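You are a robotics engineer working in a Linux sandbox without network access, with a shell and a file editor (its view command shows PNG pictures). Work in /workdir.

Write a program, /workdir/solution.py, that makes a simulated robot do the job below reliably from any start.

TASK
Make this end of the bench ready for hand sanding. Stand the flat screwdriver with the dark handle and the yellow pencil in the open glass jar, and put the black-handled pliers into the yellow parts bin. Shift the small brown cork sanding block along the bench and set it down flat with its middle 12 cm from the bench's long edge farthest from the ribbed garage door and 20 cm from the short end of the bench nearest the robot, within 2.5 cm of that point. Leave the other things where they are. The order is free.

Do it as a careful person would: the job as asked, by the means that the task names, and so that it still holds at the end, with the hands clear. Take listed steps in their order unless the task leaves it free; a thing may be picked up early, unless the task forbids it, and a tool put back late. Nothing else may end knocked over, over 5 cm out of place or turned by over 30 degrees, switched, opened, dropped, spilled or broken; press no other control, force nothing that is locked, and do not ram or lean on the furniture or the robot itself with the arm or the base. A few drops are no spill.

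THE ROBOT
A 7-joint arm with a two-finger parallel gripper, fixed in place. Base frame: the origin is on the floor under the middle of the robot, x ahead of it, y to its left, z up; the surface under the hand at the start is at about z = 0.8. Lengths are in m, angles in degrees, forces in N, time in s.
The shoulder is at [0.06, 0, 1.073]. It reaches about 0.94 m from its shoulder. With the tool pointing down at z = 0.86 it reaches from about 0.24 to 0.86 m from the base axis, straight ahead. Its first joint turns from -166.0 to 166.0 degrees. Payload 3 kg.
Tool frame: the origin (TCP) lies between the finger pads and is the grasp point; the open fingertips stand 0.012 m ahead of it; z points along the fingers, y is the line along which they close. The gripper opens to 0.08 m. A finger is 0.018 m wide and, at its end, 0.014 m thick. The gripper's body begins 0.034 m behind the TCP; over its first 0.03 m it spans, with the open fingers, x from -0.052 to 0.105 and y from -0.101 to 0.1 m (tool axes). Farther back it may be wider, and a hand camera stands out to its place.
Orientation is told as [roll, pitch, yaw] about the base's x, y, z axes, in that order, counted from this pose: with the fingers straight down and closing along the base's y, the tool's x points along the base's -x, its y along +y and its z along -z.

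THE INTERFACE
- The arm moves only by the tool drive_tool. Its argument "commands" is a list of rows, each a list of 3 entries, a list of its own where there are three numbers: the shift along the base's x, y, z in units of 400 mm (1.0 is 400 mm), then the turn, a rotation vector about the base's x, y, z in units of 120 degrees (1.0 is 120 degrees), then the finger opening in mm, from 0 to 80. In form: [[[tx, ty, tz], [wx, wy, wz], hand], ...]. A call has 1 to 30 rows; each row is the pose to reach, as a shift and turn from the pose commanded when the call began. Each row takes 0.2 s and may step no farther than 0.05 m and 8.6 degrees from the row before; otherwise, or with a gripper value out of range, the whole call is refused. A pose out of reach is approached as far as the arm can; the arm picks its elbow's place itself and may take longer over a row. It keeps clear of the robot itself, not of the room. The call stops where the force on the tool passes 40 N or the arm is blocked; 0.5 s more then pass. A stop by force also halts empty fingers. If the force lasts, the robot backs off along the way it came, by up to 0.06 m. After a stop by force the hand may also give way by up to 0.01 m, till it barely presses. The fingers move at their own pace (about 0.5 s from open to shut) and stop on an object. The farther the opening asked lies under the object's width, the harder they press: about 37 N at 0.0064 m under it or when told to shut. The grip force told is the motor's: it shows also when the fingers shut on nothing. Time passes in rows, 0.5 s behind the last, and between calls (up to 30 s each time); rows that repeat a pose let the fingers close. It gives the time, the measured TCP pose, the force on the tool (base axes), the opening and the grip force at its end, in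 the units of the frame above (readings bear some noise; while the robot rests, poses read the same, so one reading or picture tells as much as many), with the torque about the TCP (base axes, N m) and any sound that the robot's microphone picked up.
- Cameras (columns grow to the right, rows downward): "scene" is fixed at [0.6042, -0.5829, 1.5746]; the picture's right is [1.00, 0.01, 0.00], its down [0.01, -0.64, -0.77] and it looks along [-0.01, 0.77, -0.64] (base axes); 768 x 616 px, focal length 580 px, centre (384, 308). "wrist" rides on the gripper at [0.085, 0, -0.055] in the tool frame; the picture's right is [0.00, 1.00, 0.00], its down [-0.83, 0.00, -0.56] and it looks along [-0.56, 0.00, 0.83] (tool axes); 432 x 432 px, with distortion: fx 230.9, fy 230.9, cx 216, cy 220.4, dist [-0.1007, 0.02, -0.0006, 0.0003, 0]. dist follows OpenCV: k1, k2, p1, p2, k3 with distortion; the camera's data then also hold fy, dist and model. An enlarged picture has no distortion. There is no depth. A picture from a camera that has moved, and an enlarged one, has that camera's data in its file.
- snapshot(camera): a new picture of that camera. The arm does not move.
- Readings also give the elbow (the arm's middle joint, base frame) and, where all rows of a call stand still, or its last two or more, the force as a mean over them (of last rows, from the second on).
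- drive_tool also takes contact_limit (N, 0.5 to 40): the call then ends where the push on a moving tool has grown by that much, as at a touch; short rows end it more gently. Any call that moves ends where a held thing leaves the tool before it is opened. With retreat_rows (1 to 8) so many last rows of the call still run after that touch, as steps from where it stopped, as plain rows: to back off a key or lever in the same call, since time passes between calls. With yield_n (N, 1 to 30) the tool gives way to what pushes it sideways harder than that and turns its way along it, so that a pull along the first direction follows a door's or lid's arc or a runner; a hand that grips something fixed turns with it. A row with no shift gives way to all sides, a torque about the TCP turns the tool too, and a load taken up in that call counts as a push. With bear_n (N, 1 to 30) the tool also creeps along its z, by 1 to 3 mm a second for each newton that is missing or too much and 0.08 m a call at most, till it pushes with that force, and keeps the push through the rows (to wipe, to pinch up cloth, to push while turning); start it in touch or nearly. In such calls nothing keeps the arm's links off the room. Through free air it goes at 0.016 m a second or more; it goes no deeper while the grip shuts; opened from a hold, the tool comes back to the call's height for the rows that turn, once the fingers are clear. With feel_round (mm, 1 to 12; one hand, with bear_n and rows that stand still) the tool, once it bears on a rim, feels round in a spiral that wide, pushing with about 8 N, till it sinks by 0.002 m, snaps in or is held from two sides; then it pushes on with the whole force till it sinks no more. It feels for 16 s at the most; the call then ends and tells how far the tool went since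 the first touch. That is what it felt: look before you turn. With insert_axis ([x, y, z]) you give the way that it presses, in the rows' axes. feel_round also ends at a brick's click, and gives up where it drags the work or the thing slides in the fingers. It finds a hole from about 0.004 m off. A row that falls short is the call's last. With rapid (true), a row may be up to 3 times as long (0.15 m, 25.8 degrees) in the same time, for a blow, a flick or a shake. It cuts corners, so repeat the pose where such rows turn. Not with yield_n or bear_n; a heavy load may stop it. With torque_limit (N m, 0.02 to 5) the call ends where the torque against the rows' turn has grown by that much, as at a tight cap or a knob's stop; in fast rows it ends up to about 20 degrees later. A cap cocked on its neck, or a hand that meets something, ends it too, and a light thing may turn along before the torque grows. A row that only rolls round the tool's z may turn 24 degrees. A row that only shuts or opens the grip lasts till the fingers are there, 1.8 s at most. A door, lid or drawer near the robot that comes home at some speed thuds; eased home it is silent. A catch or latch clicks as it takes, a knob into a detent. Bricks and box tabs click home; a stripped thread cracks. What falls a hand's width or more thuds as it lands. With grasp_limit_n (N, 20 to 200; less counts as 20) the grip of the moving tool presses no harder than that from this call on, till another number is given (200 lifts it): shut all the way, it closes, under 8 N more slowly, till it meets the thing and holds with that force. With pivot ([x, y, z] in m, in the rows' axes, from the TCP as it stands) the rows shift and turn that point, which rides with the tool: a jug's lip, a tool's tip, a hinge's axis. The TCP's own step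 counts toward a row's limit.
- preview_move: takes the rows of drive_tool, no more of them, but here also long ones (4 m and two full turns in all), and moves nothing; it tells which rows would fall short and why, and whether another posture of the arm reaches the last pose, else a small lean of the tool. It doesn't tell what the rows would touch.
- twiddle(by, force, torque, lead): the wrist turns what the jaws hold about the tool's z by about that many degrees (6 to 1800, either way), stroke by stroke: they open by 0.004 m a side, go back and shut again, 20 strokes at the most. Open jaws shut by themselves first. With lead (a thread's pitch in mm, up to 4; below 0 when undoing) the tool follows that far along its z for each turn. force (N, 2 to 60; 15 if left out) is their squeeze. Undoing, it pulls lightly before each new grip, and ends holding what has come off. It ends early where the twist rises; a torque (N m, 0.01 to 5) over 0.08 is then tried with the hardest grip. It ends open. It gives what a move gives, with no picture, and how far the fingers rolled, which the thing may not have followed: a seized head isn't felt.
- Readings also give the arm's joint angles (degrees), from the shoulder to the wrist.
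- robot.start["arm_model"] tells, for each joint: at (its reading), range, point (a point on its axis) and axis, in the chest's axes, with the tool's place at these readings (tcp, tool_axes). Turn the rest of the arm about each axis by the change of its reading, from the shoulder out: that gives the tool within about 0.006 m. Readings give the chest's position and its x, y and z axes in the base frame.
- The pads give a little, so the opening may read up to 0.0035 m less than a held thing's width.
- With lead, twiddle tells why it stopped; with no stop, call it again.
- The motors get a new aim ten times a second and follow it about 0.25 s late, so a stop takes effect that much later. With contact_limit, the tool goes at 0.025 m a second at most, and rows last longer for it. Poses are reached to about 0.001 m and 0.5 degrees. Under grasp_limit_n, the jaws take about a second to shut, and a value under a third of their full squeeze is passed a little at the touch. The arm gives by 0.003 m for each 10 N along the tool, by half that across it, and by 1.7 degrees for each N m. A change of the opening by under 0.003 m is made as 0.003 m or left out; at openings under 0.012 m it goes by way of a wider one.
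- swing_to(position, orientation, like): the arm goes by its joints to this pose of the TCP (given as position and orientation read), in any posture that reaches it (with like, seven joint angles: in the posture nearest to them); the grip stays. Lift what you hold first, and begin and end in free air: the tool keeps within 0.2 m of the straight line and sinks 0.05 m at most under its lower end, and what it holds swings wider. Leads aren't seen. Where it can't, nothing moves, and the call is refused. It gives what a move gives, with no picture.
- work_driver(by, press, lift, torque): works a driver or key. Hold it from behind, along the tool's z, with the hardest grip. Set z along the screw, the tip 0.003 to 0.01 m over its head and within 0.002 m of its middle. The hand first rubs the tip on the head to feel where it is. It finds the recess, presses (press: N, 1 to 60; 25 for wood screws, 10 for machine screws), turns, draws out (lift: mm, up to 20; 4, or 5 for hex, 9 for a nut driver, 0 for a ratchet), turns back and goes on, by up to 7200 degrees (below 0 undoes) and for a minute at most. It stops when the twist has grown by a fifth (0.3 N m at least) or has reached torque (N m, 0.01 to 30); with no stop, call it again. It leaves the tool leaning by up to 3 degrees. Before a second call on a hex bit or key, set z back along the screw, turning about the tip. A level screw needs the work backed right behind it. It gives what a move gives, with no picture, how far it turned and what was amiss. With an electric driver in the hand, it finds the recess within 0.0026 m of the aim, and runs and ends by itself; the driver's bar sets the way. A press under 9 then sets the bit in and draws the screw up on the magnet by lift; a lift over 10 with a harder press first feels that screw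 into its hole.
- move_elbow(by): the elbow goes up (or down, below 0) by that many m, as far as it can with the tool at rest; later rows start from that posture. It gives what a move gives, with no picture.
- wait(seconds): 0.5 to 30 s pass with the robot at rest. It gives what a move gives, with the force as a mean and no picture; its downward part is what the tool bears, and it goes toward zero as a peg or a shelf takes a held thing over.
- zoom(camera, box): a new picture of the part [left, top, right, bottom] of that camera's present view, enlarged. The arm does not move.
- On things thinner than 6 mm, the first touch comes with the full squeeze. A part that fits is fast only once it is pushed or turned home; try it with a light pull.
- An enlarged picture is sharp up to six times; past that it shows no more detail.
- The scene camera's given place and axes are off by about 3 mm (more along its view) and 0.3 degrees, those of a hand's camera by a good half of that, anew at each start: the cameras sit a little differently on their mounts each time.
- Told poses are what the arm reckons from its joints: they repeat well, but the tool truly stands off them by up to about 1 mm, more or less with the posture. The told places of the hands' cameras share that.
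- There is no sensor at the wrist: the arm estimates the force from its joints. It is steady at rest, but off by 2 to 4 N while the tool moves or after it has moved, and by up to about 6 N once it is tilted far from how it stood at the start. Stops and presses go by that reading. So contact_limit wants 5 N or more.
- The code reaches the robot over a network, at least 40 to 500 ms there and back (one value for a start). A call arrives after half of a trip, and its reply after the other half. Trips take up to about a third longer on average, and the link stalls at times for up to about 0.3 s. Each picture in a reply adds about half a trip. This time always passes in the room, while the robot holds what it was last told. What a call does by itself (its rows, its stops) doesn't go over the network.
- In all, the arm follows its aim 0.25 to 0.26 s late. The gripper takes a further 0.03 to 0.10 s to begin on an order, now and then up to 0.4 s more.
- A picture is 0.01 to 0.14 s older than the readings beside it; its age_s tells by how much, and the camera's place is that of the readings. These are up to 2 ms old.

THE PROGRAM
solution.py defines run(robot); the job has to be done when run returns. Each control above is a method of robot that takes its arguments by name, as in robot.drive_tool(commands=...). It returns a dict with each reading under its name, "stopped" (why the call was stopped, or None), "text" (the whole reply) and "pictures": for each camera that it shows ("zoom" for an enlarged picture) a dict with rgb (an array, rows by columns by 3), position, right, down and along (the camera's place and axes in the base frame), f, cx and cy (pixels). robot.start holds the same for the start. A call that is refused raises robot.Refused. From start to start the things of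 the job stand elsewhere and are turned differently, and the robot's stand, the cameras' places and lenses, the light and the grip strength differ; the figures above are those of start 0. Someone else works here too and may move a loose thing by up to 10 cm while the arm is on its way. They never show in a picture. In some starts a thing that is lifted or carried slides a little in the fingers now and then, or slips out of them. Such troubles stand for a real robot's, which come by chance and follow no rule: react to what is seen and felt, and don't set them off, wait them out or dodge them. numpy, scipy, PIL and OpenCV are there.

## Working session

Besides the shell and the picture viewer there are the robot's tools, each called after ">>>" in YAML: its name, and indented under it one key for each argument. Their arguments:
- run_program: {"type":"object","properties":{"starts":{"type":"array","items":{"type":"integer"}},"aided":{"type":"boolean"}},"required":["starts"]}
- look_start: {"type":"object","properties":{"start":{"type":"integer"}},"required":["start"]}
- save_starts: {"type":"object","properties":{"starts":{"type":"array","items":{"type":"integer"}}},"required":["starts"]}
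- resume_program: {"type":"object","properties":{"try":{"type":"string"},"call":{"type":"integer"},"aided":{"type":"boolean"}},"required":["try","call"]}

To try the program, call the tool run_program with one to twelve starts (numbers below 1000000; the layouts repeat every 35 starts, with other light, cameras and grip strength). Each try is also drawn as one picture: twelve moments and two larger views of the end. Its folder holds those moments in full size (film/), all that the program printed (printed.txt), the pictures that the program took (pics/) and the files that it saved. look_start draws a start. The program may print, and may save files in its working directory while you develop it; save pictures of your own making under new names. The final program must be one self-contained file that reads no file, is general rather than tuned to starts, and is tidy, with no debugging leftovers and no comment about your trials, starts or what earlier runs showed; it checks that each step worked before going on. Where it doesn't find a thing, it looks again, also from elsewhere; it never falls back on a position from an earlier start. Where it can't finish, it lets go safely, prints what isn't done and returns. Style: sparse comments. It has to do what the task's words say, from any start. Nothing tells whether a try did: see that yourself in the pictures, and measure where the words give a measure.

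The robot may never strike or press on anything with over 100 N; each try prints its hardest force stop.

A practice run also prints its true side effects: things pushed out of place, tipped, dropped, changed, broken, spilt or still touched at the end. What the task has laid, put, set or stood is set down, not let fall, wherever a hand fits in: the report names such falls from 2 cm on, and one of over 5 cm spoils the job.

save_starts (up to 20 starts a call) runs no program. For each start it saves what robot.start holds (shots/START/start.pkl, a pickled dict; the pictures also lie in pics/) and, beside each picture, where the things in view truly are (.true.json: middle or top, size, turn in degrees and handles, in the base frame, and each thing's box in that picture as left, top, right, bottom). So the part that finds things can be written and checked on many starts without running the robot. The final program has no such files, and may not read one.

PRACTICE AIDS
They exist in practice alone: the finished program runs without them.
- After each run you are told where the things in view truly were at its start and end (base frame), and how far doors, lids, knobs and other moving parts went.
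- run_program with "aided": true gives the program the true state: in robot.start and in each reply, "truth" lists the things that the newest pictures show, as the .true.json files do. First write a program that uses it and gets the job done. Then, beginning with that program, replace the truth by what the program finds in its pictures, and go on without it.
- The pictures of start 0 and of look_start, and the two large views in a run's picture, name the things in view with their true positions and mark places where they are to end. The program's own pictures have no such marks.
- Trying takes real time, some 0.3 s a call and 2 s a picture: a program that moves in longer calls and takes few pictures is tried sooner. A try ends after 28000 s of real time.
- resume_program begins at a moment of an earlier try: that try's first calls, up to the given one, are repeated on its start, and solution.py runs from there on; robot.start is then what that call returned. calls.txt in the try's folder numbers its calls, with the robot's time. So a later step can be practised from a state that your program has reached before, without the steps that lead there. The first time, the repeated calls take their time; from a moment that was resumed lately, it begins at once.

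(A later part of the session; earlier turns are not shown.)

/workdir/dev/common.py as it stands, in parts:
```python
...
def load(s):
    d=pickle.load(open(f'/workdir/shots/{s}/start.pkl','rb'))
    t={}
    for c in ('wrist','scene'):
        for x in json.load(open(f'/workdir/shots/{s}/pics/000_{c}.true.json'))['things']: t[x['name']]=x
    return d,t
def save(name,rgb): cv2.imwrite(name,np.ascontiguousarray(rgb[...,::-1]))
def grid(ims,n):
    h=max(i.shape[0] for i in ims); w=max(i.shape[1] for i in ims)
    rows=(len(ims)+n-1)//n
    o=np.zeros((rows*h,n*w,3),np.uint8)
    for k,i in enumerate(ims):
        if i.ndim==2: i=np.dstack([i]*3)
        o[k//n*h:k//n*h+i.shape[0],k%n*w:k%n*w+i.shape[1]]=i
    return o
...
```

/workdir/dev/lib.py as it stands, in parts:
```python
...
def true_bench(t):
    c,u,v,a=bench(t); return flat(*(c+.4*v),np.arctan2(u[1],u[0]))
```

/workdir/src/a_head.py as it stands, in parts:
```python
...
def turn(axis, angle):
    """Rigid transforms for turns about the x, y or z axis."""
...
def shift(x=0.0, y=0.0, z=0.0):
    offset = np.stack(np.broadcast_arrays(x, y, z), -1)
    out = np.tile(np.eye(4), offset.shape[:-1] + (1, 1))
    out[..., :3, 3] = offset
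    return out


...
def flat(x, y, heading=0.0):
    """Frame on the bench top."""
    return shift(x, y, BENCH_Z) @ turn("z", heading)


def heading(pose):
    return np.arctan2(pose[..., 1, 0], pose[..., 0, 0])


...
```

```bash
cd /workdir && cat dev/common.py dev/lib.py dev/t_plan.py dev/t_b.py dev/exp1.py dev/exp2.py
```

```text
import pickle, json, numpy as np, cv2
def load(s):
    d=pickle.load(open(f'/workdir/shots/{s}/start.pkl','rb'))
    t={}
    for c in ('wrist','scene'):
        for x in json.load(open(f'/workdir/shots/{s}/pics/000_{c}.true.json'))['things']: t[x['name']]=x
    return d,t
def save(name,rgb): cv2.imwrite(name,np.ascontiguousarray(rgb[...,::-1]))
def grid(ims,n):
    h=max(i.shape[0] for i in ims); w=max(i.shape[1] for i in ims)
    rows=(len(ims)+n-1)//n
    o=np.zeros((rows*h,n*w,3),np.uint8)
    for k,i in enumerate(ims):
        if i.ndim==2: i=np.dstack([i]*3)
        o[k//n*h:k//n*h+i.shape[0],k%n*w:k%n*w+i.shape[1]]=i
    return o
def bench(t):
    """true corner (near short end / edge far from door), u along the bench away from the end, v toward the door"""
    a=np.radians(t['flat screwdriver']['yaw']-327); a=np.round(a/np.radians(15))*np.radians(15)
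    u=-np.array([np.cos(a),np.sin(a)]); v=np.array([-np.sin(a),np.cos(a)])
    c=np.array(t['pencil']['centre'][:2])-0.3687*u-0.2687*v
    return c,u,v,np.degrees(a)
from scipy.spatial.transform import Rotation as Rot
R0=np.diag([-1.,1,-1])
def pose(r): return np.array(r['position']), Rot.from_euler('xyz',r['orientation'],degrees=True).as_matrix()@R0
def proj(pic,P):
    d=np.asarray(P)-pic['position']; z=d@pic['along']; x=(d@pic['right'])/z; y=(d@pic['down'])/z
    if 'dist' in pic:
        k1,k2,p1,p2,k3=pic['dist']; r2=x*x+y*y; g=1+k1*r2+k2*r2*r2
        x,y=x*g+2*p1*x*y+p2*(r2+2*x*x), y*g+p1*(r2+2*y*y)+2*p2*x*y
    return np.stack([pic['cx']+pic['f']*x, pic['cy']+pic['f']*y],-1)
def plane(pic,o,ea,eb,ra,rb,res,step=0.01,gain=1.0):
    A=np.arange(ra[0],ra[1],res); B=np.arange(rb[0],rb[1],res)
    P=o+A[None,:,None]*ea+B[:,None,None]*eb
    uv=(proj(pic,P)-.5).astype(np.float32)
    im=cv2.remap(pic['rgb'],uv[...,0],uv[...,1],cv2.INTER_LINEAR)
    im=(255*np.clip(im/255*gain,0,1)**0.7).astype(np.uint8)
    if step:
        ov=im.copy()
        for a in np.arange(np.ceil(ra[0]/step)*step,ra[1],step):
            x=int(round((a-ra[0])/res)); cv2.line(ov,(x,0),(x,len(B)),(0,255,255) if abs(a)<1e-6 else (0,160,255),1); cv2.putText(im,f'{a*1000:.0f}',(x,10),0,.33,(255,255,255))
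        for b in np.arange(np.ceil(rb[0]/step)*step,rb[1],step):
            y=int(round((b-rb[0])/res)); cv2.line(ov,(0,y),(len(A),y),(0,255,255) if abs(b)<1e-6 else (0,160,255),1); cv2.putText(im,f'{b*1000:.0f}',(0,y),0,.33,(255,255,255))
        im=cv2.addWeighted(im,.7,ov,.3,0)
    return im
import glob
from common import *
for f in sorted(glob.glob('/workdir/src/[a-y]_*.py')): exec(compile(open(f).read(),f,'exec'))
def truth_things(t,bench_=None):
    th={}
    def F(k,dy=0): return flat(*t[k]['centre'][:2],np.radians(t[k]['yaw']+dy))
    if 'pencil' in t: th['pencil']=F('pencil',-90)@PENCIL.resting
    if 'flat screwdriver' in t: th['screwdriver']=F('flat screwdriver')@SCREWDRIVER.resting
    if 'pliers' in t: th['pliers']=F('pliers')@shift(0,0.007)@PLIERS.resting
    if 'sanding block' in t: th['block']=F('sanding block')
    if 'brush jar' in t: th['jar']=F('brush jar')
    if 'parts bin' in t: th['bin']=F('parts bin',-90)
    if 'sheet sander' in t: th['sander']=F('sheet sander')
    elif bench_ is not None:
        c,u,v,a=bench_; th['sander']=flat(*(c+.0895*u+.3047*v),np.radians(a+142))
    return th
def true_bench(t):
    c,u,v,a=bench(t); return flat(*(c+.4*v),np.arctan2(u[1],u[0]))
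from lib import *
import time
for s in (2,4,5,6):
    d,t=load(s); c,u,v,a=bench(t); x=np.array(t['sheet sander']['centre'][:2])-c; print(x@u,x@v,t['sheet sander']['yaw']-a)
for s in range(35):
    d,t=load(s); K=Kinematics(d); th=truth_things(t,bench(t)); pl=Planner(K,th); o=f'{s:2d} '; t0=time.time()
    for name,cont,H in (('pencil','jar',[([-.061],[20,32,45]),([.05],[-20,-32,-45])]),('screwdriver','jar',[([-.085,-.06],[0,15,30,42])]),('pliers','bin',[([-.07],[-15,0,15,30])])):
        hs=np.vstack([holds(name,*h) for h in H])
        tk=pl.taking(name,th[name]@hs,pl.terrain(close=name))
        ter=pl.terrain(without=name,close=cont)
        pt=[pl.putting(name,h,cont,ter) for h in hs]
        pc=np.array([p[0] for p in pt]); tot=tk+pc; k=np.argmin(tot); k2=np.argmin(pc)
        D=lambda k:f's{hs[k][0,3]*1000:.0f} t{np.degrees(np.arcsin(hs[k][0,2])):.0f} {"F" if hs[k][0,0]>0 else "B"} gap{(pt[k][2] or 0)*1000:.0f}'
        o+=f'| {name[:4]} {tot[k]:.1f} {D(k) if np.isfinite(tot[k]) else ""} (best {pc[k2]:.1f} {D(k2)})'
        th.pop(name)
    hs=holds('block',[0],[-30,-15,0,15,30]); tk=pl.taking('block',th['block']@hs,pl.terrain(close='block'))
    print(o,'| block',tk.min().round(1),f'{time.time()-t0:.0f}s',flush=True)
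from lib import *
import time
for s in range(35):
    d,t=load(s); t0=time.time()
    V=[View(d['pictures'][c],Camera()) for c in ('scene','wrist')]
    p,R=pose(d); V[1].hide([apply(frame(R,p),x) for x in (FINGER+[0,.04,0],(FINGER+[0,.04,0])*[1,-1,1],HAND_BODY[:300])],4)
    b,sc=find_bench(V); e=np.linalg.inv(true_bench(t))@b
    print(s,round(float(sc),2),(e[:2,3]*1000).round(),np.degrees(heading(e)).round(1),round(time.time()-t0,1))

def truth_things(t):
    th={}
    def F(k,dy=0): return flat(*t[k]['centre'][:2],np.radians(t[k]['yaw']+dy))
    if 'pencil' in t: th['pencil']=F('pencil',-90)@PENCIL.resting
    if 'flat screwdriver' in t: th['screwdriver']=F('flat screwdriver')@SCREWDRIVER.resting
    if 'pliers' in t: th['pliers']=F('pliers')@shift(0,0.007)@PLIERS.resting
    if 'sanding block' in t: th['block']=F('sanding block')
    if 'brush jar' in t: th['jar']=F('brush jar')
    if 'parts bin' in t: th['bin']=F('parts bin',-90)
    if 'sheet sander' in t: th['sander']=F('sheet sander')
    return th
TN={'pencil':'pencil','screwdriver':'flat screwdriver','pliers':'pliers','block':'sanding block'}
class Spy:
    def __init__(s,r): s.r=r; s.start=r.start; s.Refused=r.Refused; s.t={x['name']:x for x in r.start['truth']}; s.watch=None; s.n=0
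    def __getattr__(s,k):
        def f(**a):
            o=getattr(s.r,k)(**a); s.n+=1
            for x in o.get('truth',[]):
                old=s.t.get(x['name'])
                if old and 'centre' in x and x['name']!=TN.get(s.watch) and np.linalg.norm(np.subtract(old['centre'],x['centre']))>.004: print('   MOVED',x['name'],old['centre'],x['centre'],old.get('yaw'),x.get('yaw'))
                s.t[x['name']]=x
            if 'position' in o:
                w=s.t.get(TN.get(s.watch)); m=''
                if w:
                    R=Rotation.from_euler('xyz',o['orientation'],degrees=True).as_matrix()@TOOL_DOWN
                    m=f"{s.watch} {w['centre']} y{w['yaw']} t{w['tilt']} inhand {(R.T@(np.array(w['centre'])-o['position'])*1000).round(0)}"
                print(s.n,k,o['time'],o['position'],'F',o['wrist_force'],'op',o['opening'],o['grasp_force'],m,o['stopped'] or '',o.get('sound',''))
            return o
        return f
def run(robot):
    robot=Spy(robot); arm=Arm(robot); K=arm.kinematics
    things=truth_things(robot.t); pl=Planner(K,things)
    def zoomat(p,h=70):
        sc=robot.start['pictures']['scene']; d=np.array(p)-sc['position']; z=d@sc['along']
        x,y=sc['cx']+sc['f']*(d@sc['right'])/z, sc['cy']+sc['f']*(d@sc['down'])/z
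        x=np.clip(x,h*1.25,768-h*1.25); y=np.clip(y,h,616-h)
        robot.zoom(camera='scene',box=[int(x-h*1.25),int(y-h),int(x+h*1.25),int(y+h)])
    def ceil(pose,pts): return shift(z=max(0,0.985-apply(pose,pts)[:,2].min()))@pose
    def travel(goal,load=None):
        pts=hand_points(arm.grip) if load is None else np.vstack([hand_points(arm.grip),load])
        a=ceil(arm.aim,pts); print('up',arm.follow([a])); b=ceil(goal,pts)
        q1=K.solve(b[None])[0][0]; q0=arm.joints
        ts=span(0,1,1/(np.abs(q1-q0).max()/0.12+1))[1:]
        P=K.forward(q0+ts[:,None]*(q1-q0))[0]; P[:,:3,3]=a[:3,3]+ts[:,None]*(b[:3,3]-a[:3,3]); P[-1]=b
        print('travel',arm.follow([ceil(p,pts) for p in P]),np.degrees(q1).round(),np.degrees(arm.joints).round())
    def pick(name,H):
        robot.watch=name
        hs=np.vstack([holds(name,*h) for h in H]); tk=pl.taking(name,things[name]@hs,pl.terrain(close=name)); print(tk)
        h=hs[np.argmin(tk+0.01*(hs[:,0,0]<0))]
        arm.grip=OPEN_TO_TAKE[name]; travel(things[name]@h)
        for dz in (0.07,0.015):
            robot.snapshot(camera='scene'); things.update(truth_things(robot.t)); arm.follow([shift(z=dz)@things[name]@h])
        robot.snapshot(camera='scene'); things.update(truth_things(robot.t)); g=things[name]@h
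        if name in('pencil','pliers'):
            arm.follow([shift(z=.004)@g],contact_limit=6)
            print('touch',arm.follow([shift(z=-.006)@g],step=.0015,contact_limit=6),(arm.pose[2,3]-g[2,3])*1000)
            arm.follow([shift(z=.0008)@arm.pose])
        else: arm.follow([g],contact_limit=8)
        arm.set_grip(0); zoomat(g[:3,3]); robot.snapshot(camera='wrist')
        arm.follow([shift(z=.04)@arm.aim]); return h
    def put(name,h,cont,pose,extra):
        load=apply(np.linalg.inv(h),body_points(name))
        travel(pose,load); zoomat(arm.pose[:3,3]-.05*UP,120); robot.snapshot(camera='wrist')
        arm.follow([shift(z=extra+.03)@pose],contact_limit=7)
        print('down',arm.follow([shift(z=extra)@pose],step=.003,contact_limit=7))
        zoomat(arm.pose[:3,3]-.05*UP,120)
        arm.set_grip(OPEN_TO_LEAVE[name]); robot.wait(seconds=1); zoomat(arm.pose[:3,3]-.05*UP,120)
        arm.follow([shift(z=.08)@arm.aim]); things.pop(name)
    h=pick('pencil',[([-.061],[45])]); c,p,g=pl.putting('pencil',h,'jar',pl.terrain('pencil','jar')); put('pencil',h,'jar',p,0.035)
    h=pick('screwdriver',[([-.085],[30])]); c,p,g=pl.putting('screwdriver',h,'jar',pl.terrain('screwdriver','jar')); put('screwdriver',h,'jar',p,-0.004)
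    h=pick('pliers',[([-.07],[30])]); c,p,g=pl.putting('pliers',h,'bin',pl.terrain('pliers','bin')); put('pliers',h,'bin',p,-0.002)
    travel(shift(-.1,0,.1)@arm.aim)

def truth_things(t):
    th={}
    def F(k,dy=0): return flat(*t[k]['centre'][:2],np.radians(t[k]['yaw']+dy))
    if 'pencil' in t: th['pencil']=F('pencil',-90)@PENCIL.resting
    if 'flat screwdriver' in t: th['screwdriver']=F('flat screwdriver')@SCREWDRIVER.resting
    if 'pliers' in t: th['pliers']=F('pliers')@shift(0,0.007)@PLIERS.resting
    if 'sanding block' in t: th['block']=F('sanding block')
    if 'brush jar' in t: th['jar']=F('brush jar')
    if 'parts bin' in t: th['bin']=F('parts bin',-90)
    if 'sheet sander' in t: th['sander']=F('sheet sander')
    return th
TN={'pencil':'pencil','screwdriver':'flat screwdriver','pliers':'pliers','block':'sanding block'}
class Spy:
    def __init__(s,r): s.r=r; s.start=r.start; s.Refused=r.Refused; s.t={x['name']:x for x in r.start['truth']}; s.watch=None; s.n=0
    def __getattr__(s,k):
        def f(**a):
            o=getattr(s.r,k)(**a); s.n+=1
            for x in o.get('truth',[]):
                old=s.t.get(x['name'])
                if old and 'centre' in x and x['name']!=TN.get(s.watch) and np.linalg.norm(np.subtract(old['centre'],x['centre']))>.004: print('   MOVED',x['name'],old['centre'],x['centre'],old.get('yaw'),x.get('yaw'))
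                s.t[x['name']]=x
            if 'position' in o:
                w=s.t.get(TN.get(s.watch)); m=''
                if w:
                    R=Rotation.from_euler('xyz',o['orientation'],degrees=True).as_matrix()@TOOL_DOWN
                    m=f"{s.watch} {w['centre']} y{w['yaw']} t{w['tilt']} inhand {(R.T@(np.array(w['centre'])-o['position'])*1000).round(0)}"
                print(s.n,k,o['time'],o['position'],'F',o['wrist_force'],'op',o['opening'],o['grasp_force'],m,o['stopped'] or '',o.get('sound',''))
            return o
        return f
def run(robot):
    robot=Spy(robot); arm=Arm(robot); K=arm.kinematics
    things=truth_things(robot.t); pl=Planner(K,things)
    def zoomat(p,h=70):
        sc=robot.snapshot(camera='scene')['pictures']['scene']; d=np.array(p)-sc['position']; z=d@sc['along']
        x,y=sc['cx']+sc['f']*(d@sc['right'])/z, sc['cy']+sc['f']*(d@sc['down'])/z
        x=np.clip(x,h*1.25,768-h*1.25); y=np.clip(y,h,616-h)
        robot.zoom(camera='scene',box=[int(x-h*1.25),int(y-h),int(x+h*1.25),int(y+h)])
    def ceil(pose,pts): return shift(z=max(0,0.985-apply(pose,pts)[:,2].min()))@pose
    def travel(goal,load=None):
        pts=hand_points(arm.grip) if load is None else np.vstack([hand_points(arm.grip),load])
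        a=ceil(arm.aim,pts); print('up',arm.follow([a])); b=ceil(goal,pts)
        q1=K.solve(b[None])[0][0]; q0=arm.joints
        ts=span(0,1,1/(np.abs(q1-q0).max()/0.12+1))[1:]
        P=K.forward(q0+ts[:,None]*(q1-q0))[0]; P[:,:3,3]=a[:3,3]+ts[:,None]*(b[:3,3]-a[:3,3]); P[-1]=b
        print('travel',arm.follow([ceil(p,pts) for p in P]),np.degrees(q1).round(),np.degrees(arm.joints).round())
    def pick(name,H):
        robot.watch=name
        hs=np.vstack([holds(name,*h) for h in H]); tk=pl.taking(name,things[name]@hs,pl.terrain(close=name)); print(tk)
        h=hs[np.argmin(tk+0.01*(hs[:,0,0]<0))]
        arm.grip=OPEN_TO_TAKE[name]; travel(things[name]@h)
        for dz in (0.07,0.015):
            robot.snapshot(camera='scene'); things.update(truth_things(robot.t)); arm.follow([shift(z=dz)@things[name]@h])
        robot.snapshot(camera='scene'); things.update(truth_things(robot.t)); g=things[name]@h
        if name in('pencil','pliers'):
            arm.follow([shift(z=.004)@g],contact_limit=6)
            print('touch',arm.follow([shift(z=-.006)@g],step=.0015,contact_limit=6),(arm.pose[2,3]-g[2,3])*1000)
            arm.follow([shift(z=.0008)@arm.pose])
        else: arm.follow([g],contact_limit=8)
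        arm.set_grip(0); zoomat(g[:3,3]); robot.snapshot(camera='wrist')
        arm.follow([shift(z=.04)@arm.aim]); return h
    def put(name,h,cont,pose,extra):
        load=apply(np.linalg.inv(h),body_points(name))
        travel(pose,load); zoomat(arm.pose[:3,3]-.05*UP,120); robot.snapshot(camera='wrist')
        arm.follow([shift(z=extra+.03)@pose],contact_limit=7)
        print('down',arm.follow([shift(z=extra)@pose],step=.003,contact_limit=7))
        zoomat(arm.pose[:3,3]-.05*UP,120)
        arm.set_grip(OPEN_TO_LEAVE[name]); robot.wait(seconds=1); zoomat(arm.pose[:3,3]-.05*UP,120)
        arm.follow([shift(z=.08)@arm.aim]); things.pop(name)
    robot.watch='pliers'; arm.grip=0; robot.snapshot(camera='scene'); things.update(truth_things(robot.t))
    h=holds('pliers',[-.07],[30])[1]
    obj=things['bin']@shift(0,0,BIN_FLOOR+.006+.0865*np.sin(np.radians(50)))@turn('z',np.pi)@turn('y',np.radians(50))
    p=obj@h
    arm.follow([shift(z=.14)@p]); arm.follow([shift(z=.012)@p],contact_limit=7)
    print('down',arm.follow([shift(z=-.012)@p],step=.002,contact_limit=6))
    robot.wait(seconds=1); zoomat(arm.pose[:3,3]-.05*UP,120)
    arm.set_grip(.066); robot.wait(seconds=1); zoomat(arm.pose[:3,3]-.05*UP,120)
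    arm.follow([shift(z=.1)@arm.aim])
```

View /workdir/start0/pics/000_scene.png

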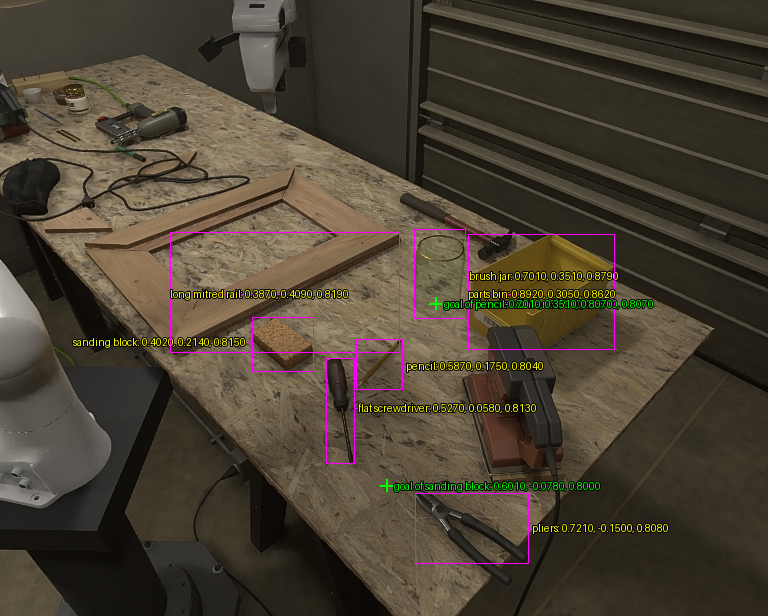

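View /workdir/dev/m0.png

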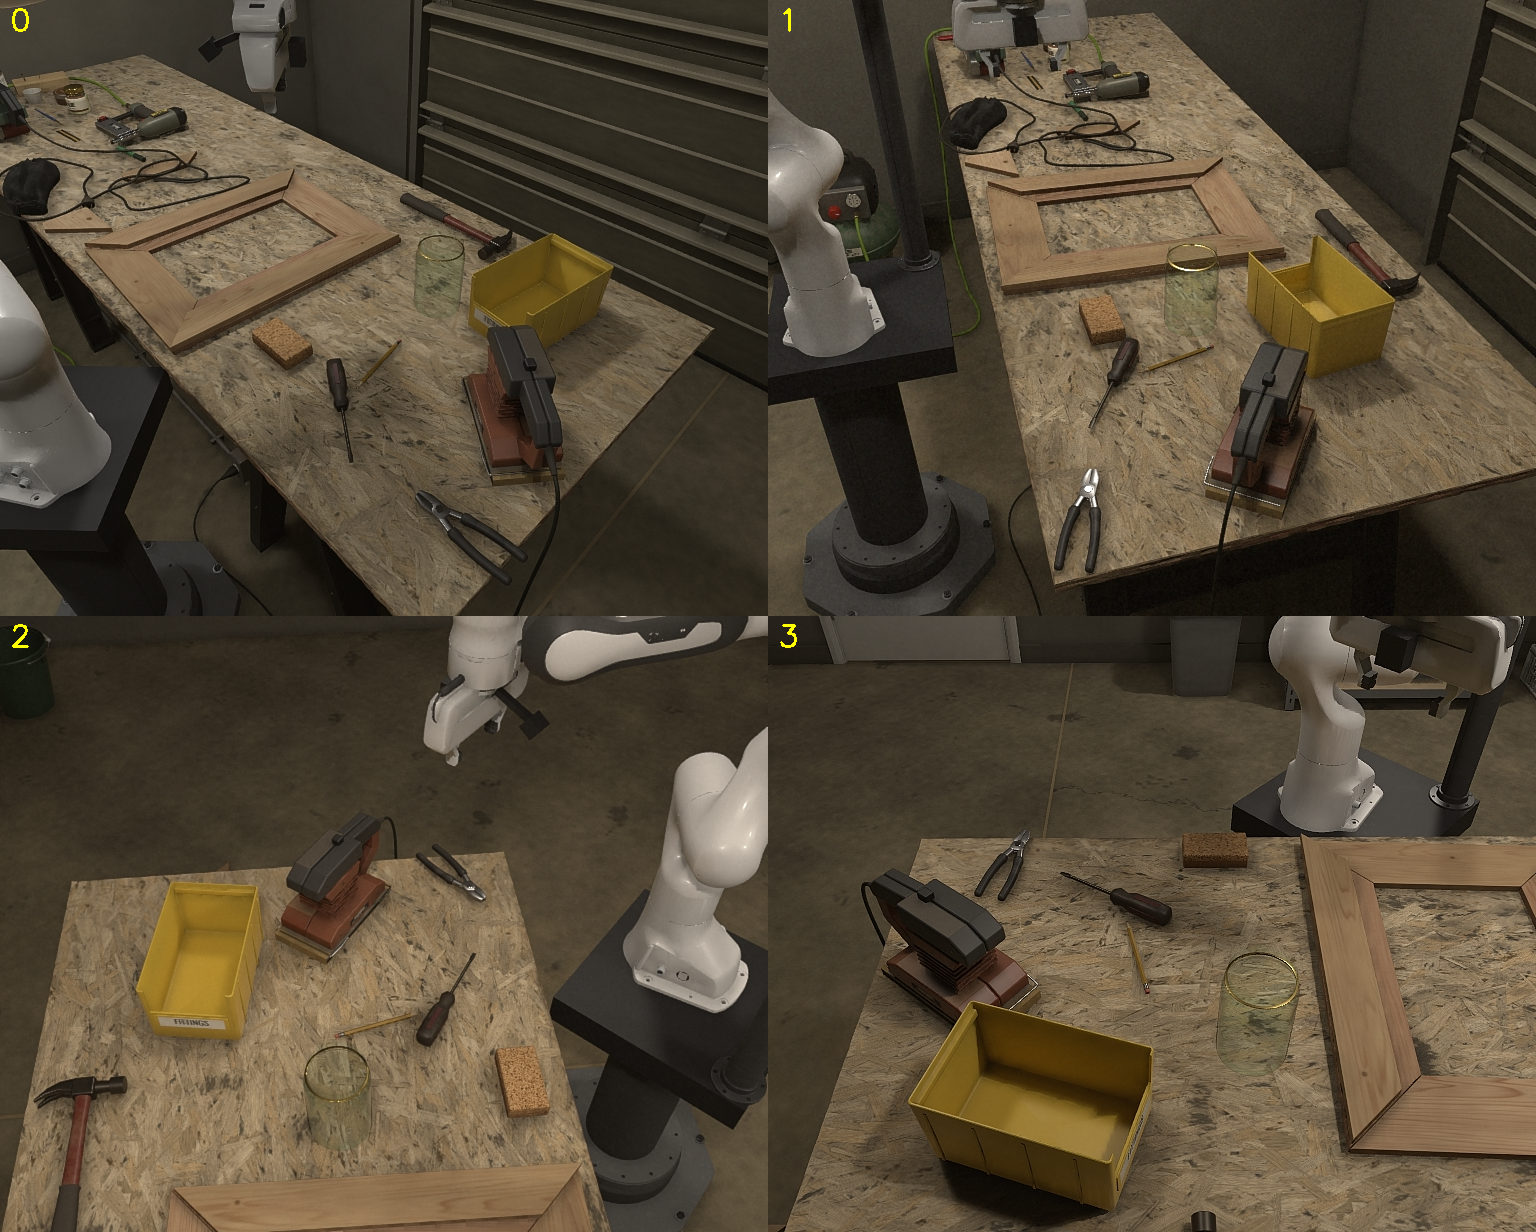

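```bash
cd /workdir && ls runs/003_start2 runs/003_start2/pics | head -60; cat runs/005_start30/printed.txt | head -100; cat shots/0/pics/000_scene.true.json | head -c 3000; nproc; free -g
```

```text
runs/003_start2:
calls.txt
film
film.png
pics
printed.txt
probe.pkl
solution.py

runs/003_start2/pics:
000_scene.json
000_scene.png
000_wrist.json
000_wrist.png
001_zoom.json
001_zoom.png
002_zoom.json
002_zoom.png
003_zoom.json
003_zoom.png
004_zoom.json
004_zoom.png
005_zoom.json
005_zoom.png
010_zoom.json
010_zoom.png
011_wrist.json
011_wrist.png
013_zoom.json
013_zoom.png
014_wrist.json
014_wrist.png
017_zoom.json
017_zoom.png
018_wrist.json
018_wrist.png
020_zoom.json
020_zoom.png
021_wrist.json
021_wrist.png
024_zoom.json
024_zoom.png
025_wrist.json
025_wrist.png
026_zoom.json
026_zoom.png
027_zoom.json
027_zoom.png
[       inf 0.13142996]
1 drive_tool 1.3 [0.4277, 0.0271, 1.217] F [0.0, 0.0, 0.0] op 0.0258 0.0 pencil [0.609, 0.111, 0.804] y-167.0 t90 inhand [-180.   84.  413.]  
up None
2 drive_tool 5.7 [0.6239, 0.0494, 0.9999] F [-0.4, -0.2, 0.6] op 0.0258 0.1 pencil [0.609, 0.111, 0.804] y-167.0 t90 inhand [-93.  -1. 184.]  
travel None [ -9.  17.   2. 110.  42.  77.  50.] [ -5.  17.  -3. 110.  43.  77.  50.]
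4 drive_tool 7.5 [0.6237, 0.0496, 0.8861] F [-1.8, 1.2, 1.3] op 0.0258 0.1 pencil [0.609, 0.111, 0.804] y-167.0 t90 inhand [-13.  -0. 103.]  
6 drive_tool 9.0 [0.6239, 0.0497, 0.8312] F [-0.8, 0.5, 1.1] op 0.0258 0.1 pencil [0.609, 0.111, 0.804] y-167.0 t90 inhand [26. -1. 64.]  
8 drive_tool 10.4 [0.6234, 0.0498, 0.8196] F [-1.1, -0.5, 0.5] op 0.0258 0.0 pencil [0.609, 0.111, 0.804] y-167.0 t90 inhand [34. -0. 55.]  
9 drive_tool 12.4 [0.6233, 0.0497, 0.8154] F [-1.3, -0.9, 0.8] op 0.0258 0.0 pencil [0.609, 0.111, 0.804] y-167.0 t90 inhand [37. -0. 52.] stopped in row 6: the force on the tool changed by as much as was asked; the commanded pose now lies on the row's line, as far along as the tool got 
touch stopped in row 6: the force on the tool changed by as much as was asked; the commanded pose now lies on the row's line, as far along as the tool got -0.4492424049176158
10 drive_tool 13.5 [0.6233, 0.05, 0.8166] F [-1.4, -0.2, -0.4] op 0.0258 0.1 pencil [0.609, 0.111, 0.804] y-167.0 t90 inhand [36. -0. 53.]  
11 drive_tool 15.2 [0.6233, 0.05, 0.8165] F [-1.8, 0.5, 0.1] op 0.0064 37.1 pencil [0.609, 0.111, 0.804] y-167.0 t90 inhand [35. -0. 53.]  
14 drive_tool 17.0 [0.6228, 0.0502, 0.8556] F [-1.6, -0.6, 0.0] op 0.0064 37.1 pencil [0.609, 0.111, 0.843] y-167.0 t90 inhand [35.  0. 53.]  
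15 drive_tool 19.0 [0.6235, 0.0497, 1.0015] F [0.3, 0.5, -0.8] op 0.0064 37.0 pencil [0.61, 0.11, 0.989] y-167.0 t90 inhand [35.  0. 53.]  
up None
16 drive_tool 24.9 [0.7571, -0.1719, 1.1177] F [1.5, -1.4, 0.0] op 0.0064 36.5 pencil [0.747, -0.172, 1.055] y-78.0 t159 inhand [35.  1. 53.]  
travel None [-16.  17.   1.  95.  13.  46. -32.] [-12.  18.  -4.  95.  15.  46. -33.]
19 drive_tool 30.8 [0.7564, -0.1719, 1.0061] F [1.9, -1.8, 1.1] op 0.0064 36.4 pencil [0.746, -0.173, 0.943] y-78.0 t159 inhand [35.  0. 53.]  
20 drive_tool 33.7 [0.7563, -0.1721, 0.9759] F [0.3, -3.1, 2.0] op 0.0064 37.4 pencil [0.745, -0.173, 0.913] y-78.0 t159 inhand [36.  1. 53.]  
down None
22 drive_tool 35.6 [0.757, -0.1715, 0.9763] F [0.3, -2.8, 1.3] op 0.0144 0.0 pencil [0.751, -0.175, 0.872] y-78.0 t156 inhand [48. -2. 93.]  
23 wait 37.3 [0.757, -0.1715, 0.9764] F [0.3, -2.8, 1.3] op 0.0144 0.0 pencil [0.751, -0.177, 0.872] y-78.0 t156 inhand [48. -4. 93.]  
25 drive_tool 39.0 [0.7564, -0.1712, 1.0562] F [0.1, -2.0, -1.6] op 0.0144 0.0 pencil [0.751, -0.177, 0.872] y-78.0 t156 inhand [ 79.  -5. 166.]  
[0.02679624 0.02679697]
26 drive_tool 40.1 [0.7565, -0.1713, 1.0564] F [0.0, -2.0, -1.2] op 0.0524 0.1 screwdriver [0.569, 0.236, 0.813] y147.0 t3 inhand [209. 432. 174.]  
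up None
27 drive_tool 43.5 [0.6413, 0.1892, 0.9998] F [-2.6, -0.5, 1.5] op 0.0524 0.2 screwdriver [0.569, 0.236, 0.813] y147.0 t3 inhand [-20.   0. 205.]  
travel None [10. 28.  1. 89. 20. 86. 39.] [ 9. 28.  3. 89. 19. 86. 40.]
29 drive_tool 45.3 [0.642, 0.1888, 0.8879] F [-1.4, 1.4, 1.5] op 0.0524 0.0 screwdriver [0.569, 0.236, 0.813] y147.0 t3 inhand [ 37.  -0. 108.]  
31 drive_tool 46.9 [0.6418, 0.189, 0.8329] F [-1.1, 0.3, 1.8] op 0.0524 0.1 screwdriver [0.569, 0.236, 0.813] y147.0 t3 inhand [65. -0. 61.]  
33 drive_tool 48.6 [0.6421, 0.1888, 0.8177] F [-0.1, -0.5, 0.7] op 0.0524 0.1 screwdriver [0.569, 0.236, 0.813] y147.0 t3 inhand [73. -0. 48.]  
34 drive_tool 50.4 [0.6421, 0.1887, 0.8178] F [-0.1, -0.5, 0.7] op 0.0311 36.5 screwdriver [0.569, 0.236, 0.813] y147.0 t3 inhand [73. -0. 48.]  
37 drive_tool 52.1 [0.6417, 0.1891, 0.8573] F [-0.5, 0.1, -0.5] op 0.0311 36.5 screwdriver [0.568, 0.236, 0.853] y147.0 t3 inhand [73. -1. 48.]  
38 drive_tool 54.1 [0.6417, 0.1885, 1.0026] F [-0.6, 0.2, -0.7] op 0.0311 36.8 screwdriver [0.569, 0.236, 0.998] y147.0 t3 inhand [73.  0. 48.]  
up None
39 drive_tool 59.2 [0.7472, -0.1525, 1.1753] F [0.1, -0.1, 0.1] op 0.0311 37.3 screwdriver [0.743, -0.17, 1.09] y-102.0 t77 inhand [73.  1. 48.]  
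travel None [ -27.   36.    4.   58.   41.   98. -103.] [ -32.   36.   13.   58.   36.   96. -101.]
42 drive_tool 66.7 [0.7467, -0.1525, 1.0249] F [0.2, 0.6, -1.9] op 0.0311 37.6 screwdriver [0.743, -0.17, 0.939] y-100.0 t77 inhand [73.  1. 48.]  
43 drive_tool 69.5 [0.7465, -0.1521, 0.9952] F [-1.0, -1.5, -0.2] op 0.0311 37.2 screwdriver [0.743, -0.17, 0.91] y-100.0 t77 inhand [73.  1. 48.]  
down None
   MOVED pencil [0.751, -0.176, 0.872] [0.749, -0.173, 0.87] -79.0 -102.0
45 drive_tool 71.5 [0.7465, -0.1521, 0.9954] F [-1.0, -1.5, 0.8] op 0.0461 0.0 screwdriver [0.743, -0.175, 0.904] y-101.0 t68 inhand [81. -0. 49.]  
46 wait 73.2 [0.7465, -0.1521, 0.9954] F [-1.0, -1.5, 0.8] op 0.0461 0.0 screwdriver [0.743, -0.175, 0.904] y-101.0 t68 inhand [81. -0. 49.]  
48 drive_tool 75.0 [0.7465, -0.1524, 1.0754] F [0.1, -0.5, -0.6] op 0.0461 0.2 screwdriver [0.743, -0.175, 0.904] y-101.0 t68 inhand [137.  -0. 106.]  
[       inf 0.19379268]
49 drive_tool 76.1 [0.7465, -0.1524, 1.0753] F [0.1, -0.5, -0.5] op 0.0762 0.0 pliers [0.325, 0.364, 0.808] y-21.0 t1 inhand [-129.  496.  503.]  
up None
50 drive_tool 82.9 [0.2908, 0.362, 1.0044] F [1.2, -3.0, -0.2] op 0.0762 0.2 pliers [0.325, 0.364, 0.808] y-21.0 t1 inhand [-65. -24. 187.]  
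51 drive_tool 84.0 [0.2605, 0.3963, 1.0003] F [2.0, -1.4, -1.2] op 0.0762 0.1 pliers [0.325, 0.364, 0.808] y-21.0 t1 inhand [-35.   6. 202.]  
travel None [ 72. -10.   1. 143. -37.  56. -63.] [ 14. -20.  58. 144. -18.  49. -76.]
53 drive_tool 85.9 [0.2605, 0.3971, 0.8863] F [1.0, -2.2, 0.3] op 0.0762 0.0 pliers [0.325, 0.364, 0.808] y-21.0 t1 inhand [ 23.   8. 104.]  
55 drive_tool 87.3 [0.2604, 0.3963, 0.8307] F [0.8, -2.4, 0.9] op 0.0762 0.1 pliers [0.325, 0.364, 0.808] y-21.0 t1 inhand [51.  7. 56.]  
57 drive_tool 88.9 [0.2607, 0.3961, 0.8193] F [0.3, -2.1, 0.0] op 0.0762 0.0 pliers [0.325, 0.364, 0.808] y-21.0 t1 inhand [56.  7. 46.]  
58 drive_tool 90.8 [0.2607, 0.3959, 0.8153] F [0.1, -1.2, 0.2] op 0.0762 0.1 pliers [0.325, 0.364, 0.808] y-21.0 t1 inhand [58.  7. 42.] stopped in row 6: the force on the tool changed by as much as was asked; the commanded pose now lies on the row's line, as far along as the tool got 
touch stopped in row 6: the force on the tool changed by as much as was asked; the commanded pose now lies on the row's line, as far along as the tool got -0.5923048454132829
59 drive_tool 91.7 [0.2608, 0.396, 0.8163] F [-0.2, -1.0, -0.1] op 0.0762 0.1 pliers [0.325, 0.364, 0.808] y-21.0 t1 inhand [58.  7. 43.]  
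60 drive_tool 93.5 [0.2606, 0.3958, 0.8162] F [0.0, -1.1, -0.2] op 0.0539 36.9 pliers [0.326, 0.364, 0.808] y-20.0 t1 inhand [59.  6. 44.]  
63 drive_tool 95.2 [0.2599, 0.3963, 0.8559] F [2.0, -1.7, -1.8] op 0.0539 36.7 pliers [0.325, 0.364, 0.847] y-20.0 t1 inhand [58.  7. 44.]  
64 drive_tool 97.3 [0.2599, 0.396, 1.0004] F [0.2, -2.2, -2.3] op 0.0539 37.3 pliers [0.325, 0.364, 0.991] y-20.0 t1 inhand [58.  7. 44.]  
up None
65 drive_tool 103.4 [0.3347, -0.0363, 1.0777] F [1.1, -1.4, -2.0] op 0.0538 36.5 pliers [0.278, -0.033, 1.031] y-178.0 t34 inhand [59.  7. 44.]  
66 drive_tool 107.2 [0.3761, -0.2764, 1.0743] F [0.3, -0.7, -0.9] op 0.0538 36.8 pliers [0.389, -0.219, 1.03] y85.0 t29 inhand [58.  7. 44.]  
travel None [-41. -22.   0. 141.  -0.  61.  55.] [-36. -22.  -4. 141.  -2.  61.  56.]
69 drive_tool 114.5 [0.3752, -0.276, 0.925] F [-0.7, -1.2, -0.8] op 0.0538 36.9 pliers [0.388, -0.219, 0.881] y85.0 t30 inhand [58.  7. 44.]  
70 drive_tool 117.5 [0.3761, -0.2766, 0.8958] F [1.0, -2.5, 0.3] op 0.0538 37.2 pliers [0.389, -0.219, 0.851] y85.0 t30 inhand [59.  7. 45.]  
down None
72 drive_tool 119.8 [0.376, -0.2768, 0.8949] F [1.1, -2.1, 1.6] op 0.0658 0.1 pliers [0.387, -0.225, 0.812] y85.0 t1 inhand [53.  5. 83.]  
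73 wait 121.5 [0.376, -0.2768, 0.8949] F [1.1, -2.1, 1.6] op 0.0658 0.2 pliers [0.387, -0.225, 0.812] y85.0 t1 inhand [53.  5. 83.]  
75 drive_tool 123.1 [0.3755, -0.2763, 0.9754] F [-0.3, -0.9, 0.4] op 0.0658 0.0 pliers [0.387, -0.225, 0.812] y85.0 t1 inhand [ 52.   6. 163.]  
76 drive_tool 124.1 [0.3755, -0.2761, 0.9969] F [0.9, 1.0, -0.1] op 0.0658 0.0 pliers [0.387, -0.225, 0.812] y85.0 t1 inhand [ 52.   6. 185.]  
up None
77 drive_tool 125.7 [0.2758, -0.2758, 1.0756] F [0.6, 0.0, 0.8] op 0.0658 0.0 pliers [0.387, -0.225, 0.812] y85.0 t1 inhand [ 63. 104. 264.]  
travel None [-52. -36.   0. 152.  -0.  64.  44.] [-41. -37. -10. 152.  -6.  64.  50.]
{"time_s": 0.0, "things": [{"name": "flat screwdriver", "centre": [0.527, 0.058, 0.813], "size": [0.215, 0.032, 0.032], "yaw": -78.0, "tilt": 3, "foot_top_z": [0.793, 0.834], "box": [326, 358, 354, 463]}, {"name": "brush jar", "centre": [0.701, 0.351, 0.879], "size": [0.096, 0.096, 0.158], "yaw": 168.0, "tilt": 0, "foot_top_z": [0.8, 0.958], "box": [414, 229, 465, 318]}, {"name": "pencil", "centre": [0.587, 0.175, 0.804], "size": [0.008, 0.007, 0.147], "yaw": -32.0, "tilt": 90, "foot_top_z": [0.8, 0.808], "box": [356, 339, 402, 389]}, {"name": "pliers", "centre": [0.721, -0.15, 0.808], "size": [0.173, 0.04, 0.016], "yaw": 140.0, "tilt": 1, "foot_top_z": [0.798, 0.817], "handles": [[0.747, -0.182, 0.807]], "box": [415, 493, 528, 563]}, {"name": "parts bin", "centre": [0.892, 0.305, 0.862], "size": [0.15, 0.235, 0.125], "yaw": -51.0, "tilt": 0, "foot_top_z": [0.8, 0.925], "handles": [[0.803, 0.233, 0.865]], "box": [468, 234, 614, 349]}, {"name": "sanding block", "centre": [0.402, 0.214, 0.815], "size": [0.11, 0.062, 0.03], "yaw": -45.0, "tilt": 0, "foot_top_z": [0.8, 0.83], "box": [252, 317, 313, 371]}, {"name": "bench top",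 "top": [0.092, 0.856, 0.8], "size": [2.4, 0.8], "yaw": -45.0}, {"name": "long mitred rail", "centre": [0.387, 0.409, 0.819], "size": [0.582, 0.072, 0.013], "yaw": 43.0, "tilt": 0, "foot_top_z": [0.813, 0.826], "box": [170, 232, 399, 352]}]}2
               total        used        free      shared  buff/cache   available
Mem:               3           0           3           0           0           3
Swap:              0           0           0
```

```bash
cd /workdir/dev && cat > t_x.py <<'EOF'
from lib import *
ims=[]
for s in (0,2,7,11,12,20):
    d,t=load(s); ims.append(d['pictures']['wrist']['rgb'])
save('a.png',grid(ims,3))
for s in range(35):
    d,t=load(s); b=t['bench top']; a=np.radians(b['yaw'])
    T=flat(*b['top'][:2],a)@shift(1.2,0)@turn('z',np.pi)
    e=np.linalg.inv(true_bench(t))@T
    r=np.linalg.inv(T)@np.array([0,0,.8,1]); c=np.linalg.inv(T)@np.r_[d['pictures']['scene']['position'],1]
    print(s,b['yaw'],(e[:2,3]*1000).round(),np.degrees(heading(e)).round(1),'robot',r[:2].round(2),'cam',c[:3].round(2),d['position'])
EOF
python t_x.py
```

```text
0 -45.0 [ 0. -0.] -0.0 robot [0.66 0.67] cam [-0.18  0.66  0.77] [0.417, 0.351, 1.2359]
1 0.0 [-0.  0.] -0.0 robot [0.76 0.72] cam [-0.68  0.48  0.9 ] [0.1983, 0.3965, 1.2754]Traceback (most recent call last):
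  File "/workdir/dev/t_x.py", line 7, in <module>
    d,t=load(s); b=t['bench top']; a=np.radians(b['yaw'])
                   ~^^^^^^^^^^^^^
KeyError: 'bench top'
```

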